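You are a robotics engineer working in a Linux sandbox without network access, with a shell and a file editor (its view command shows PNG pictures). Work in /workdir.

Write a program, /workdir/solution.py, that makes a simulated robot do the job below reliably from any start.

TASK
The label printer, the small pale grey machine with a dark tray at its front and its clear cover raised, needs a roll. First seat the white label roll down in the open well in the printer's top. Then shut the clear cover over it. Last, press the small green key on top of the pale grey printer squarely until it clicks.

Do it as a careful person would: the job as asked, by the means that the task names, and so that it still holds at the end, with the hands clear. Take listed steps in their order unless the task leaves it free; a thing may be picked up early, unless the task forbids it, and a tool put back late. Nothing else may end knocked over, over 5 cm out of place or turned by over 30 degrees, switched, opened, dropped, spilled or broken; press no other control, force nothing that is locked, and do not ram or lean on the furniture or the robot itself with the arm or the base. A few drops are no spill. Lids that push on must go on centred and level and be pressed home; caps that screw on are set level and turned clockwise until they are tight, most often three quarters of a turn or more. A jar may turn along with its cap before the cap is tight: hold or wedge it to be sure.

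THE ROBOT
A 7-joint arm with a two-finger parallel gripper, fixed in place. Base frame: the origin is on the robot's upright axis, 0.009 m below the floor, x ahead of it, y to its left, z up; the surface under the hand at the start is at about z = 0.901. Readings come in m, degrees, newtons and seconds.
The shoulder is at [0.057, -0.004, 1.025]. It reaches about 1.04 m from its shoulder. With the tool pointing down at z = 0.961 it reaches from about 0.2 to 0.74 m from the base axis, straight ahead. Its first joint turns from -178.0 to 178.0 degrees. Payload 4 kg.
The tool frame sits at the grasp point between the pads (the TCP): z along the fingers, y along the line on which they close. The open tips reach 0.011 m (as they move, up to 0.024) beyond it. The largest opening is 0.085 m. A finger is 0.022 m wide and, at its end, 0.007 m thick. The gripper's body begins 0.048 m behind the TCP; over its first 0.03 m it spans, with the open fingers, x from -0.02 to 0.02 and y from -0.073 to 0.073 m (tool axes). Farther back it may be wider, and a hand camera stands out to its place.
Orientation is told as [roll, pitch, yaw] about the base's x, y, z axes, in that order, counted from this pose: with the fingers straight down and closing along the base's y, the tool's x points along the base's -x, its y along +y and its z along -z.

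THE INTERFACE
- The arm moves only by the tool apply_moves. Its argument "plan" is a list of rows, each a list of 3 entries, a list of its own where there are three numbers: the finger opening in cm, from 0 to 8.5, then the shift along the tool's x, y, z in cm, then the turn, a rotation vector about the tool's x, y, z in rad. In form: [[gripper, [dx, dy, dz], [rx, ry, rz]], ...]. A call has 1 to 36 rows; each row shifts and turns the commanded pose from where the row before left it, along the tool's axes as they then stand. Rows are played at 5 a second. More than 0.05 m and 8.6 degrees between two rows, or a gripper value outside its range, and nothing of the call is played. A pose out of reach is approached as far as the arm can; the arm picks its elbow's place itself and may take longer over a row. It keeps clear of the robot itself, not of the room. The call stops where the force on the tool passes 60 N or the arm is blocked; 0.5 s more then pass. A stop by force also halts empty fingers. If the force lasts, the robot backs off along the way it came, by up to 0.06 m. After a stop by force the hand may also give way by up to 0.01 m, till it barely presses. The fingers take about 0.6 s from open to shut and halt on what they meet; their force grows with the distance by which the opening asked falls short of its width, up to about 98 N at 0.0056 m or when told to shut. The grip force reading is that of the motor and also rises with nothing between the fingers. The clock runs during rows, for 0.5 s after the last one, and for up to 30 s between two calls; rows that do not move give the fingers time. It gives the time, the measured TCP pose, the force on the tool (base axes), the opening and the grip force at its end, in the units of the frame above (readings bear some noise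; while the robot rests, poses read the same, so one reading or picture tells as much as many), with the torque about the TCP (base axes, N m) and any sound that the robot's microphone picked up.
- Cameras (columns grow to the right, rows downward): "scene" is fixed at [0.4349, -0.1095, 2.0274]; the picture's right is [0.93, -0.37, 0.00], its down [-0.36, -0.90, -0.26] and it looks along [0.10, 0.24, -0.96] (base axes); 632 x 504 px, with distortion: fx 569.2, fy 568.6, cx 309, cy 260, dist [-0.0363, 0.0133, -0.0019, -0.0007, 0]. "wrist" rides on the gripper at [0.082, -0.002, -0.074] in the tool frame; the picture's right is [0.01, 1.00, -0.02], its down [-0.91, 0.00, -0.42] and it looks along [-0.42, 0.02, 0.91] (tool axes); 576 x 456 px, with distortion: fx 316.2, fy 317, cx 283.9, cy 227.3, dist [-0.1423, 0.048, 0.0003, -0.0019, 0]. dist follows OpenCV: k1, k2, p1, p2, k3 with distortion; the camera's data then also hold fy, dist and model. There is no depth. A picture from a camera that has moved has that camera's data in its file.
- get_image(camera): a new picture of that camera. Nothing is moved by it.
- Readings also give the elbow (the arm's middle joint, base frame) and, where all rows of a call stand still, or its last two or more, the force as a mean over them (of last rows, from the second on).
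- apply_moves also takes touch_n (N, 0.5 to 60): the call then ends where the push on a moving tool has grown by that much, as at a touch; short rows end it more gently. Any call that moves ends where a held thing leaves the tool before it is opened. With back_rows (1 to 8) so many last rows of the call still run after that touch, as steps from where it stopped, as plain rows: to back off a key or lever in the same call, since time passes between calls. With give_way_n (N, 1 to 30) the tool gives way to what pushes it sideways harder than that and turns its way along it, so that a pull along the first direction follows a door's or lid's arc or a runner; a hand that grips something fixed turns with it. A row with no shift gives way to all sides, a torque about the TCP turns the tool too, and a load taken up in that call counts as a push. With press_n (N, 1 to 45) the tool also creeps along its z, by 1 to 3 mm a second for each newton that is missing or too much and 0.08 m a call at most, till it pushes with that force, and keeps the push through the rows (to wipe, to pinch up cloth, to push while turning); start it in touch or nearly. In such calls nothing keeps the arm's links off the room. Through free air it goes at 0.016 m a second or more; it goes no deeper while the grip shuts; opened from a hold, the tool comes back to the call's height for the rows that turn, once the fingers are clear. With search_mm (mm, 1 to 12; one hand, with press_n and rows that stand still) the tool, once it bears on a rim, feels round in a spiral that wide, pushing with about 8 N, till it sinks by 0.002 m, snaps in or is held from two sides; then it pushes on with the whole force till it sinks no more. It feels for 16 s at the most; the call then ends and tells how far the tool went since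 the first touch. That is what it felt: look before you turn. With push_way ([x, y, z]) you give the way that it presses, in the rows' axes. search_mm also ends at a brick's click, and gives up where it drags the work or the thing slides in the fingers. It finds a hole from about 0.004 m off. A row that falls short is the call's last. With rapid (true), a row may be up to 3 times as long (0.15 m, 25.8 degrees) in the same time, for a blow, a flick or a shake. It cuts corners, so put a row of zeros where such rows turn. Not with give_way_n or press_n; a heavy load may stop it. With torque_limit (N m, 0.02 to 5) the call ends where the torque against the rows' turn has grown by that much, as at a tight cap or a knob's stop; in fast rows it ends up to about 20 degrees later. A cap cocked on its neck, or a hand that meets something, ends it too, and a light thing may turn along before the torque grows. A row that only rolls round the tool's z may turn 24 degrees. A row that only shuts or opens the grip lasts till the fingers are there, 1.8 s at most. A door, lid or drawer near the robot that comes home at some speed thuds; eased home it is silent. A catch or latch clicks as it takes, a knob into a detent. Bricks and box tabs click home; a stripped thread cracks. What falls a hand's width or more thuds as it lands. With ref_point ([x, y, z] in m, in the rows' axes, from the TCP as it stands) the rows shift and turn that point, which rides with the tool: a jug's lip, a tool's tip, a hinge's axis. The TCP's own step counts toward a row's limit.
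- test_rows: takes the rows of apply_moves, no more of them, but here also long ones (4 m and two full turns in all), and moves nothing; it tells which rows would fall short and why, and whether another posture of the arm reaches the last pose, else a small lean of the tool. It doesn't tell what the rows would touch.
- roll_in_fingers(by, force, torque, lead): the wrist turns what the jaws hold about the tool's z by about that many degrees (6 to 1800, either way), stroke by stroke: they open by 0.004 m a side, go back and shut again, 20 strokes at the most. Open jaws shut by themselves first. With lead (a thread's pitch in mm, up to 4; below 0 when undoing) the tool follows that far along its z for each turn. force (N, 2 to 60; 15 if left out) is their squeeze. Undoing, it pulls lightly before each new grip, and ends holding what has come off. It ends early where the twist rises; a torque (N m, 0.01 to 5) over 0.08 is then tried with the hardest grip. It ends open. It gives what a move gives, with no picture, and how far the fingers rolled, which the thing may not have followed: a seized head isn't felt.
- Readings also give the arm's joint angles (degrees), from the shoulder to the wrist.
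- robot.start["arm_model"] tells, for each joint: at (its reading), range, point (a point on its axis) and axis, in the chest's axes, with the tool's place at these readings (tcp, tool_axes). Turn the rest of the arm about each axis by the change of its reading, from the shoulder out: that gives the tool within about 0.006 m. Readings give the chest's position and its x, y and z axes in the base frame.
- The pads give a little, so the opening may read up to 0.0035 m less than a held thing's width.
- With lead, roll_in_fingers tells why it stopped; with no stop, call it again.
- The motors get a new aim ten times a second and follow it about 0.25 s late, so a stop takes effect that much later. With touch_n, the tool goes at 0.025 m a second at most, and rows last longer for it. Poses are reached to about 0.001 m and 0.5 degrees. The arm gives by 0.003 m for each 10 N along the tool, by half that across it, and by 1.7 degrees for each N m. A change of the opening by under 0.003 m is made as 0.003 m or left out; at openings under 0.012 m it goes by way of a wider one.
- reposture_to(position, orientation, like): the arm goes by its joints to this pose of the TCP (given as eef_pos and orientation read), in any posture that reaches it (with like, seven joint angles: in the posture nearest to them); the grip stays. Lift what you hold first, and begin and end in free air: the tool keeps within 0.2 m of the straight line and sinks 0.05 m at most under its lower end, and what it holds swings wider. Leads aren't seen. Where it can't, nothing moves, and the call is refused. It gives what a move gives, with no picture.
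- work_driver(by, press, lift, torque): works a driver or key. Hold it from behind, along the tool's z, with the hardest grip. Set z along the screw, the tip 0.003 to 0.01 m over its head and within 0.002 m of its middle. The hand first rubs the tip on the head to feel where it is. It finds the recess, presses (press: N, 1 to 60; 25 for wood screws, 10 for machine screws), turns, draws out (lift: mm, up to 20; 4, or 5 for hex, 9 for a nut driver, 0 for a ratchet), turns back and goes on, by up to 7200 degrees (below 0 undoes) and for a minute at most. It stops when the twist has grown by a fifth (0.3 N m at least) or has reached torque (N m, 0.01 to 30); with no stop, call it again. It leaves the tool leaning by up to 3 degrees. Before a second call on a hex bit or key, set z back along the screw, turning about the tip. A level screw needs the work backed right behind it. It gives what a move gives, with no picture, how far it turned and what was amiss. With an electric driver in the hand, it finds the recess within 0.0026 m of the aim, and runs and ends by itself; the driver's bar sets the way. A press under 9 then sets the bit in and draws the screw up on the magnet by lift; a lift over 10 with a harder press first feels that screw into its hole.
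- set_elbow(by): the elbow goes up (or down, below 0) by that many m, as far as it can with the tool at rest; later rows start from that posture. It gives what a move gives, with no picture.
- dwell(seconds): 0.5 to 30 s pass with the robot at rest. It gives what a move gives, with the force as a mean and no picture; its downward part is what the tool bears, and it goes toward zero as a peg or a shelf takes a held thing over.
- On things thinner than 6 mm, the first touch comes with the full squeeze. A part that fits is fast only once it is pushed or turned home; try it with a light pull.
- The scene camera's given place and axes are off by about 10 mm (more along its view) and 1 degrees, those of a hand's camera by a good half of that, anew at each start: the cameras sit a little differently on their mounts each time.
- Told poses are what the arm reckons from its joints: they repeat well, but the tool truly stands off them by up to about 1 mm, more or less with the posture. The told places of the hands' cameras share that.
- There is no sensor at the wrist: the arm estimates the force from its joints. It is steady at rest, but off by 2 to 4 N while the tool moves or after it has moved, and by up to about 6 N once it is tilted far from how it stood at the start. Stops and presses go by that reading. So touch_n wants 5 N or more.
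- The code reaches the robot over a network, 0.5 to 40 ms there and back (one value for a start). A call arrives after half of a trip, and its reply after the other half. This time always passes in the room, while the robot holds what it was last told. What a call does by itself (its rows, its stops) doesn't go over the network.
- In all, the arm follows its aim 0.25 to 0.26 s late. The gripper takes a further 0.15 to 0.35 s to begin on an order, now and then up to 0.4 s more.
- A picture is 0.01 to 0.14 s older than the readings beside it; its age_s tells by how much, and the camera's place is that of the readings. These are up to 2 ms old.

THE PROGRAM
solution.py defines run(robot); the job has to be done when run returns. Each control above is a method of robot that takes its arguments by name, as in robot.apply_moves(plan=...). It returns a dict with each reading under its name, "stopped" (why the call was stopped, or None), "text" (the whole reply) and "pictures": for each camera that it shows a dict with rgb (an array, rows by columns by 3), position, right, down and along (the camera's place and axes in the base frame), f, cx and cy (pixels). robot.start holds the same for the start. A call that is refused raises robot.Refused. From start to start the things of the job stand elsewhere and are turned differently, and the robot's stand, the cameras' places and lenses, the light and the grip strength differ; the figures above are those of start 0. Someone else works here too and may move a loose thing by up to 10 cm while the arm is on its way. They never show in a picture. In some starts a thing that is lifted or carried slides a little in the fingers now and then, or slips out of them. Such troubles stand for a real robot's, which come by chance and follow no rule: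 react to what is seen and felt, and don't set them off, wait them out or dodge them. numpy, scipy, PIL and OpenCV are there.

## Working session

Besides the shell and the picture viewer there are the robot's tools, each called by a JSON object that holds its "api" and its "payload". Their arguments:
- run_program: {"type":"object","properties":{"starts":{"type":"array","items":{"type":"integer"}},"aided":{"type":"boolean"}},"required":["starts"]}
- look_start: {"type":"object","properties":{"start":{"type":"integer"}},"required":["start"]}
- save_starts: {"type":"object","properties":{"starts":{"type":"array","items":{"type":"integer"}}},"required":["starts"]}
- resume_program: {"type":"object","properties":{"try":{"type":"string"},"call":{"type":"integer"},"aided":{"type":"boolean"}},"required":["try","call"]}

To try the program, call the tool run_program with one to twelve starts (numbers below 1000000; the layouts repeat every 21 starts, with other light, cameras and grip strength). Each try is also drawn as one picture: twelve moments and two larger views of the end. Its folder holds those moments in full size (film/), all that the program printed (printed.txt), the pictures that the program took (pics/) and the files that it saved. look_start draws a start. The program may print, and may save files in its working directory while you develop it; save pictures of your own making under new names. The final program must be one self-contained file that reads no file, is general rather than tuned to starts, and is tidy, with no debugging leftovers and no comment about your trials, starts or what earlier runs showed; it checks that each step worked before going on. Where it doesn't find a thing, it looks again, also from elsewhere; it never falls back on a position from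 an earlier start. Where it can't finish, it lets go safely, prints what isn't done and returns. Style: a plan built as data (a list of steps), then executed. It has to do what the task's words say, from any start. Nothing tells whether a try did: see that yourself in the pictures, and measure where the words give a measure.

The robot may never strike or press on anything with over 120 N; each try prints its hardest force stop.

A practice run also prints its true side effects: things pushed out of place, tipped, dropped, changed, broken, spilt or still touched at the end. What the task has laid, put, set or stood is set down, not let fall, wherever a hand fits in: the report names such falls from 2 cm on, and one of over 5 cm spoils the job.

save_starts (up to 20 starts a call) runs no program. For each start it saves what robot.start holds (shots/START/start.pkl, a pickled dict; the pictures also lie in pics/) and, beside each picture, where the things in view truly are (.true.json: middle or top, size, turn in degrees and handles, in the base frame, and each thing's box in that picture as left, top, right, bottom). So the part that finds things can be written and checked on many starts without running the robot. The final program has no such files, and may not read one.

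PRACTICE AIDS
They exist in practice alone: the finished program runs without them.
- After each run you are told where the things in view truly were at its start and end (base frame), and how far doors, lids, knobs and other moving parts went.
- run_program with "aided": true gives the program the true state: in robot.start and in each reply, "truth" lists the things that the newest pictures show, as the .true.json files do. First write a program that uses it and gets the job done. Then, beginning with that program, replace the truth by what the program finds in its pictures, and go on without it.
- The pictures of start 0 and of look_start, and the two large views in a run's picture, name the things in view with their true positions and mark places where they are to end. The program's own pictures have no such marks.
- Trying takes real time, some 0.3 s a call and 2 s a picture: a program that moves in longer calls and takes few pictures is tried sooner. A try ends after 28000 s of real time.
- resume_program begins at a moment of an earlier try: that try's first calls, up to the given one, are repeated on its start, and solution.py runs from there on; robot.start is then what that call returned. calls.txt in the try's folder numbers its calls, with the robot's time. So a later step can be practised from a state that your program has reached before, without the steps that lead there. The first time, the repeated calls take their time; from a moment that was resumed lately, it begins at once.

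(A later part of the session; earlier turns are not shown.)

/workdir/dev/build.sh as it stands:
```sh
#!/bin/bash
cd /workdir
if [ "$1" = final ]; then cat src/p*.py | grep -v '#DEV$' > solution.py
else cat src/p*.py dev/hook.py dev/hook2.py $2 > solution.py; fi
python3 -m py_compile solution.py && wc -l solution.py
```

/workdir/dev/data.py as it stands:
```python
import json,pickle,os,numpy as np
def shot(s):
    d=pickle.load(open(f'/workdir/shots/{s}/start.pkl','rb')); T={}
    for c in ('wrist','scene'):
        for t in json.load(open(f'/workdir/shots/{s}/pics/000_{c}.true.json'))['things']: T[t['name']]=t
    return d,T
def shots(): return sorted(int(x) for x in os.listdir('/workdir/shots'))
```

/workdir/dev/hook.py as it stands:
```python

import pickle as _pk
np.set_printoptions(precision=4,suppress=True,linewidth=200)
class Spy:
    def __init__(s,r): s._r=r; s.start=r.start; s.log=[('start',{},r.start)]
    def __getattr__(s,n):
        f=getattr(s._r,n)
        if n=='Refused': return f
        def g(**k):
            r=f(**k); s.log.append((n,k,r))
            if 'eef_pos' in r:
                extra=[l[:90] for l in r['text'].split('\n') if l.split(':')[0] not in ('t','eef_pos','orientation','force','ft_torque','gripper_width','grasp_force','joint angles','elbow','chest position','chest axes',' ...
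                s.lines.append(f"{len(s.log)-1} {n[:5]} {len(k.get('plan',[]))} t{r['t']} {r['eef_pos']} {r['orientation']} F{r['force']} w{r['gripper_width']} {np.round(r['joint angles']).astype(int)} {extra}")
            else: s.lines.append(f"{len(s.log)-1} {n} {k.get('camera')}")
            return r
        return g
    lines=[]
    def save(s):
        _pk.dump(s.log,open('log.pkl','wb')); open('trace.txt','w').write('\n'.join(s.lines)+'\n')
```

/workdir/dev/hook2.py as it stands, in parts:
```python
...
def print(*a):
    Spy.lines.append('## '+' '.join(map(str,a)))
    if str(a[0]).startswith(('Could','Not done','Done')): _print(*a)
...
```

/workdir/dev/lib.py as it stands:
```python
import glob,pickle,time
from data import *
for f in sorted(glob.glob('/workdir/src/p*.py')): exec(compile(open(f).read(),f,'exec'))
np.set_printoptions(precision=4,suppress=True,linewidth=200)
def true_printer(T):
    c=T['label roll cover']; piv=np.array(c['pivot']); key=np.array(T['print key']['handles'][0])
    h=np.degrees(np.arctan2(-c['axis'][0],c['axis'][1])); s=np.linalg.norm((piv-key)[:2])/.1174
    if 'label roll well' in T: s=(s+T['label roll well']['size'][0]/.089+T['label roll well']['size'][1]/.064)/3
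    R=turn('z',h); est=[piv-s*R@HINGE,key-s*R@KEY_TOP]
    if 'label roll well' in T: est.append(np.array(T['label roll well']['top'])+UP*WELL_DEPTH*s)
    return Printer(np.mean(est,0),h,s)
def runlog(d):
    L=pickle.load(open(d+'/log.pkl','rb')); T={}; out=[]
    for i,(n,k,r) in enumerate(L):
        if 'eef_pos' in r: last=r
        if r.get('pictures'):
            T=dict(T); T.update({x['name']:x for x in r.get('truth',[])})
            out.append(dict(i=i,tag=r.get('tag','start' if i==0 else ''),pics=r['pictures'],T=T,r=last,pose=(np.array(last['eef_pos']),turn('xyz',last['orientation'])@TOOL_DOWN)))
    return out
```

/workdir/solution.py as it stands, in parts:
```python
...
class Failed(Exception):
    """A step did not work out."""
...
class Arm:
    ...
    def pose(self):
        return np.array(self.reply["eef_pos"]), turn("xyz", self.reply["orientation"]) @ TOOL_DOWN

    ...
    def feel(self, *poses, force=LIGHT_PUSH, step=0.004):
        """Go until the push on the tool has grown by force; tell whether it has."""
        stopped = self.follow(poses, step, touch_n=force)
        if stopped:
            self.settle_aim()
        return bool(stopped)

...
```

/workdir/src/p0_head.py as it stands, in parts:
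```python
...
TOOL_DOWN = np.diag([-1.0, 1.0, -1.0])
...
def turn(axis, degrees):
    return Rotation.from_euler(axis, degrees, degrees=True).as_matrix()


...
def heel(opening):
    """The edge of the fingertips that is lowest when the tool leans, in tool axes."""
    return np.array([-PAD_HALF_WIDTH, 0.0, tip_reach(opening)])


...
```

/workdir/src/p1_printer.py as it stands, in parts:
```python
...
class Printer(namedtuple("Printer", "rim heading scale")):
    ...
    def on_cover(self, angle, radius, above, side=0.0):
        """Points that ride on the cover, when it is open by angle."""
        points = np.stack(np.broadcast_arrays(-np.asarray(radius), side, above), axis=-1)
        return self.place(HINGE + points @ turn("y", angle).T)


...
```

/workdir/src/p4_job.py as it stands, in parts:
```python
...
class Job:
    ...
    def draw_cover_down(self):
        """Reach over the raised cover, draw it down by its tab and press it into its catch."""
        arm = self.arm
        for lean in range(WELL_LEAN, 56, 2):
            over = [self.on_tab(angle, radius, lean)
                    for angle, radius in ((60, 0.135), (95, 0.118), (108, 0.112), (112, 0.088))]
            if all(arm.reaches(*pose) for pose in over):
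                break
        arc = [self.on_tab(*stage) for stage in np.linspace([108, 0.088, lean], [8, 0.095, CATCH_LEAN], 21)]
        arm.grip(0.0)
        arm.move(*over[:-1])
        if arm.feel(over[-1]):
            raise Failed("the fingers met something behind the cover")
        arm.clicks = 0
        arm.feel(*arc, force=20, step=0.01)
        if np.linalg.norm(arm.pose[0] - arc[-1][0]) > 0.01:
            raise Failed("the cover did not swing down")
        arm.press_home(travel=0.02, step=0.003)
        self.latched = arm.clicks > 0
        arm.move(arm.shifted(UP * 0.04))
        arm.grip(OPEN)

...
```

```bash
cd /workdir && python3 dev/t13.py 017; sed -n '/## release/,$p' runs/017_start1017/trace.txt | cut -c1-220 | sed -n '7,18p'; python3 - <<'E'
import sys; sys.path.insert(0,'dev')
from lib import *
for d in sorted(glob.glob('runs/017*')+glob.glob('runs/015*')+glob.glob('runs/013*')):
    T=open(d+'/trace.txt').read().split('\n'); L=pickle.load(open(d+'/log.pkl','rb')); E=runlog(d)
    j=[j for j,l in enumerate(T) if l.startswith('## release')][-1]; i0=int(T[j-1].split()[0])
    for i in range(i0+1,len(L)):
        if L[i][1].get('touch_n')==8:
            e=[e for e in E if e['i']<i][-1]; P=true_printer(e['T']); r=L[i][2]; pos,ax=np.array(r['eef_pos']),turn('xyz',r['orientation'])@TOOL_DOWN
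            loc=lambda p:(turn('z',-P.heading)@(p-P.rim)*1e3).round(0)
            pl=e['T'].get('label printer plug')
            print(d[5:],i,'stop' if r['stopped'] else '    ','lean',round(np.degrees(np.arccos(-ax[2,2]))),'heel',loc(pos+ax@heel(0)),'toe',loc(pos+ax@[.011,0,.024]),'cam',loc(pos+ax@[.082,0,-.074]),'tab',loc(P.on_cover(100,.1006,.012)),'plug',loc(np.array(pl['centre'])),pl['size'],L[i-1][2]['force'],r['force'])
E
```

```text
017_start60    s1.000 gap12.1 roll0.064 w0.0644 tip[-1.1 -0.  -2.9] stop0 Fz  6.0 fall  2.8 | [0.7s 0.0 -2N] [1.3s 5.3 0N] [1.2s 5.3 0N] [1.3s 20.7 0N] moved[0. 0. 0.]
017_start1017  s1.031 gap12.7 roll0.066 w0.0659 tip[ 2.4 -0.6 -3.9] stop0 Fz  5.5 fall  1.7 | [0.7s 0.0 0N] [1.3s 5.3 2N] [1.3s 5.3 2N] [1.3s 19.2 2N] moved[0. 0. 0.]
017_start2067  s1.031 gap12.5 roll0.066 w0.0663 tip[ 3.8  0.2 -3.8] stop1 Fz -2.9 fall  8.6 | [0.8s 0.0 -4N] [1.8s 4.9 -2N] [1.2s 4.9 -4N] [1.3s 19.0 -4N] moved[0. 0. 0.]
017_start2088  s1.031 gap12.7 roll0.066 w0.0659 tip[-0.   0.1 -3.9] stop1 Fz  1.9 fall  4.3 | [0.7s 0.0 0N] [1.3s 5.7 1N] [1.5s 5.7 1N] [1.5s 19.4 1N] moved[0. 0. 0.]
017_start2075  s1.045 gap13.0 roll0.067 w0.0667 tip[ 4.6 -0.1 -3.6] stop1 Fz  1.4 fall  9.5 | [0.7s 0.0 1N] [1.3s 5.8 2N] [1.1s 5.8 1N] [1.3s 18.5 1N] moved[0. 0. 0.]
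017_start2096  s1.045 gap13.0 roll0.067 w0.0666 tip[ 2.6 -0.3 -4.2] stop1 Fz  3.1 fall  7.5 | [0.7s 0.0 1N] [1.1s 5.5 1N] [1.3s 5.5 1N] [1.3s 18.7 1N] moved[0. 0. 0.]
50 get_image wrist
## printer [-0.8 -1.5  2.1  0.3 -1. ] [1.01 0.62]
51 apply 2 t69.7 [0.0249, -0.6896, 1.1767] [-0.1, 35.0, 96.6] F[0.1, -2.6, 1.1] w0.0 [-92  29   9  54 -15  63  18] []
52 apply 6 t71.5 [0.0509, -0.8435, 1.162] [0.1, 47.6, 96.7] F[1.4, -1.7, 0.2] w0.0 [-91  47  10  32 -18  55  15] []
53 apply 7 t73.8 [0.0509, -0.8423, 1.1437] [0.2, 47.9, 96.7] F[0.4, -1.0, 3.1] w0.0 [-91  46   9  38 -19  50  17] ['stopped in row 7: the force on the tool changed by as much as was asked; the commanded pos']
## Could not shut the cover: the fingers met something behind the cover
54 apply 2 t75.5 [0.0509, -0.8423, 1.1439] [0.1, 47.9, 96.7] F[-0.3, -1.1, 2.8] w0.0851 [-91  46   9  38 -19  50  17] []
55 apply 2 t77.4 [0.0508, -0.8423, 1.144] [0.2, 47.9, 96.7] F[-0.3, -1.1, 2.7] w0.0 [-91  46   9  38 -19  50  17] []
56 apply 8 t79.5 [0.0506, -0.8446, 1.1627] [-0.3, 48.2, 96.4] F[0.3, -0.3, 2.3] w0.0 [-91  47   9  33 -19  54  15] []
57 apply 7 t81.5 [0.051, -0.8421, 1.1365] [-0.4, 48.2, 96.3] F[1.2, -2.1, 2.7] w0.0 [-91  46   8  40 -19  48  18] []
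58 apply 21 t88.7 [0.0348, -0.7077, 1.0839] [-0.2, 38.0, 96.5] F[0.5, -1.7, 2.2] w0.0 [-91  30   8  71 -18  43  22] []
59 apply 1 t89.4 [0.0347, -0.7079, 1.0809] [-0.2, 38.0, 96.5] F[0.9, -1.7, 2.0] w0.0 [-91  30   8  72 -18  42  22] []
013_start21 55      lean 42 heel [85.  1. 80.] toe [102.   1.  95.] cam [ 89.   2. 215.] tab [ 73.   0. 100.] plug [166. -20.  74.] [0.037, 0.042, 0.045] [3.1, -2.6, -0.1] [1.7, -1.0, 2.1]
013_start22 41      lean 30 heel [80.  0. 76.] toe [99.  0. 87.] cam [111.   0. 207.] tab [67. -0. 92.] plug [153. -19.  67.] [0.034, 0.038, 0.041] [0.0, -1.1, -0.9] [1.6, -1.0, -1.1]
013_start23 49      lean 32 heel [82.  1. 76.] toe [101.   1.  87.] cam [109.   1. 208.] tab [68.  0. 93.] plug [155. -20.  69.] [0.035, 0.039, 0.042] [-0.8, -0.7, 1.7] [-0.8, -1.6, 1.3]
013_start24 36      lean 38 heel [80.  0. 72.] toe [98.  0. 86.] cam [ 94.   0. 207.] tab [66.  0. 91.] plug [150. -18.  66.] [0.034, 0.037, 0.04] [0.5, -0.8, -0.2] [1.4, -0.7, 2.4]
013_start54 47      lean 30 heel [76.  0. 71.] toe [95.  0. 82.] cam [108.  -0. 202.] tab [65. -0. 90.] plug [148. -19.  66.] [0.033, 0.037, 0.04] [-2.2, 0.8, 0.7] [-1.4, 0.3, 1.0]
013_start55 55      lean 30 heel [79. -1. 78.] toe [98. -1. 89.] cam [111.  -1. 209.] tab [68. -0. 94.] plug [155. -20.  69.] [0.035, 0.039, 0.042] [1.5, 1.4, -0.1] [0.6, 1.2, 1.7]
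013_start56 56      lean 32 heel [81. -1. 73.] toe [100.  -1.  85.] cam [108.  -2. 206.] tab [67. -0. 92.] plug [153. -20.  67.] [0.034, 0.038, 0.041] [0.5, 0.3, 1.2] [0.1, 0.8, 1.9]
013_start57 52      lean 30 heel [81. -0. 75.] toe [100.   0.  86.] cam [113.   1. 206.] tab [68. -0. 93.] plug [154. -19.  68.] [0.035, 0.039, 0.042] [-3.0, -0.9, 1.1] [-1.4, -2.1, 0.1]
013_start58 41      lean 30 heel [80. -1. 73.] toe [100.  -1.  84.] cam [112.  -1. 204.] tab [67.  0. 92.] plug [153. -20.  68.] [0.034, 0.038, 0.041] [1.2, -0.1, 1.2] [2.4, -1.0, 2.5]
013_start59 36      lean 46 heel [89.  0. 85.] toe [105.   1. 101.] cam [ 84.   0. 220.] tab [ 76.  -0. 105.] plug [173. -20.  76.] [0.039, 0.043, 0.046] [0.4, -0.2, -0.8] [0.1, 0.2, 0.5]
013_start60 41      lean 38 heel [85.  1. 82.] toe [102.   1.  96.] cam [ 98.   0. 217.] tab [ 73.  -0. 100.] plug [166. -21.  74.] [0.037, 0.041, 0.045] [-0.7, 0.2, 0.4] [1.2, -0.1, 0.1]
013_start61 47      lean 30 heel [80.  0. 74.] toe [99.  1. 85.] cam [112.   1. 205.] tab [67.  0. 92.] plug [154. -18.  68.] [0.034, 0.038, 0.041] [0.4, 0.0, 0.2] [-0.8, -0.2, 1.9]
015_start1017 70 stop lean 44 heel [81.  3. 94.] toe [ 97.   3. 109.] cam [ 79.   3. 229.] tab [ 75.   0. 103.] plug [182. -22.  73.] [0.038, 0.043, 0.046] [-0.3, -0.7, 0.3] [0.3, -1.2, 4.1]
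015_start1017 74      lean 44 heel [80.  2. 81.] toe [96.  2. 96.] cam [ 80.   3. 216.] tab [ 75.   0. 103.] plug [182. -22.  73.] [0.038, 0.043, 0.046] [-0.5, -0.4, 3.1] [0.1, -1.0, 1.1]
015_start20 37      lean 30 heel [80. -2. 74.] toe [99. -2. 85.] cam [112.  -2. 205.] tab [67.  0. 92.] plug [151. -19.  67.] [0.034, 0.038, 0.041] [-2.0, 0.7, -2.2] [-2.0, 2.2, -1.8]
017_start1017 53 stop lean 48 heel [89. -1. 92.] toe [103.  -1. 108.] cam [ 78.  -1. 226.] tab [ 75.  -0. 103.] plug [170. -20.  75.] [0.038, 0.043, 0.046] [1.4, -1.7, 0.2] [0.4, -1.0, 3.1]
017_start1017 57      lean 48 heel [89. -1. 84.] toe [103.  -1. 101.] cam [ 78.  -1. 219.] tab [ 75.  -0. 103.] plug [170. -20.  75.] [0.038, 0.043, 0.046] [0.3, -0.3, 2.3] [1.2, -2.1, 2.7]
017_start2067 36      lean 48 heel [91.  1. 90.] toe [105.   1. 106.] cam [ 79.   1. 224.] tab [ 75.   0. 103.] plug [170. -22.  75.] [0.038, 0.043, 0.046] [0.7, -1.1, -5.5] [-0.3, -2.9, 1.7]
017_start2075 40      lean 46 heel [92. -0. 84.] toe [108.  -0. 100.] cam [ 86.  -1. 219.] tab [ 76.   0. 105.] plug [173. -22.  76.] [0.039, 0.043, 0.046] [-1.0, -0.1, 1.5] [1.0, -1.3, 0.7]
017_start2088 47      lean 49 heel [89. -1. 91.] toe [104.  -1. 107.] cam [ 77.  -1. 225.] tab [ 75.   0. 103.] plug [170. -22.  75.] [0.038, 0.043, 0.046] [-0.2, -1.8, 1.8] [0.5, -3.4, 8.0]
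017_start2096 36      lean 46 heel [91. -1. 83.] toe [106.  -1.  99.] cam [ 86.  -0. 218.] tab [ 76.   0. 105.] plug [173. -22.  76.] [0.039, 0.043, 0.046] [-0.3, 1.6, 1.6] [-1.5, 1.8, 2.1]
017_start60 41      lean 38 heel [84.  0. 82.] toe [101.   0.  96.] cam [ 97.  -0. 217.] tab [ 73.   0. 100.] plug [166. -22.  74.] [0.037, 0.041, 0.045] [0.1, 0.1, -0.1] [0.8, 0.2, 0.7]
```

```bash
cd /workdir && python3 - <<'E'
p='src/p4_job.py'; s=open(p).read()
s=s.replace('''        if arm.feel(over[-1]):
            raise Failed("the fingers met something behind the cover")
''','''        arm.feel(over[-1])
        if np.linalg.norm(arm.pose[0] - over[-1][0]) > 0.013:
            raise Failed("the fingertips did not get behind the cover")
''')
open(p,'w').write(s)
E
dev/build.sh final && python3 dev/lint.py && md5sum solution.py && cp solution.py dev/final_v2.py; python3 -c "print([(s,s%21) for s in range(5009,5021)])"
```

```text
1147 solution.py
3 blanks []
unused def run
undefined set()
fa7b4863d4c04081b247aef34bd18456  solution.py
[(5009, 11), (5010, 12), (5011, 13), (5012, 14), (5013, 15), (5014, 16), (5015, 17), (5016, 18), (5017, 19), (5018, 20), (5019, 0), (5020, 1)]
```

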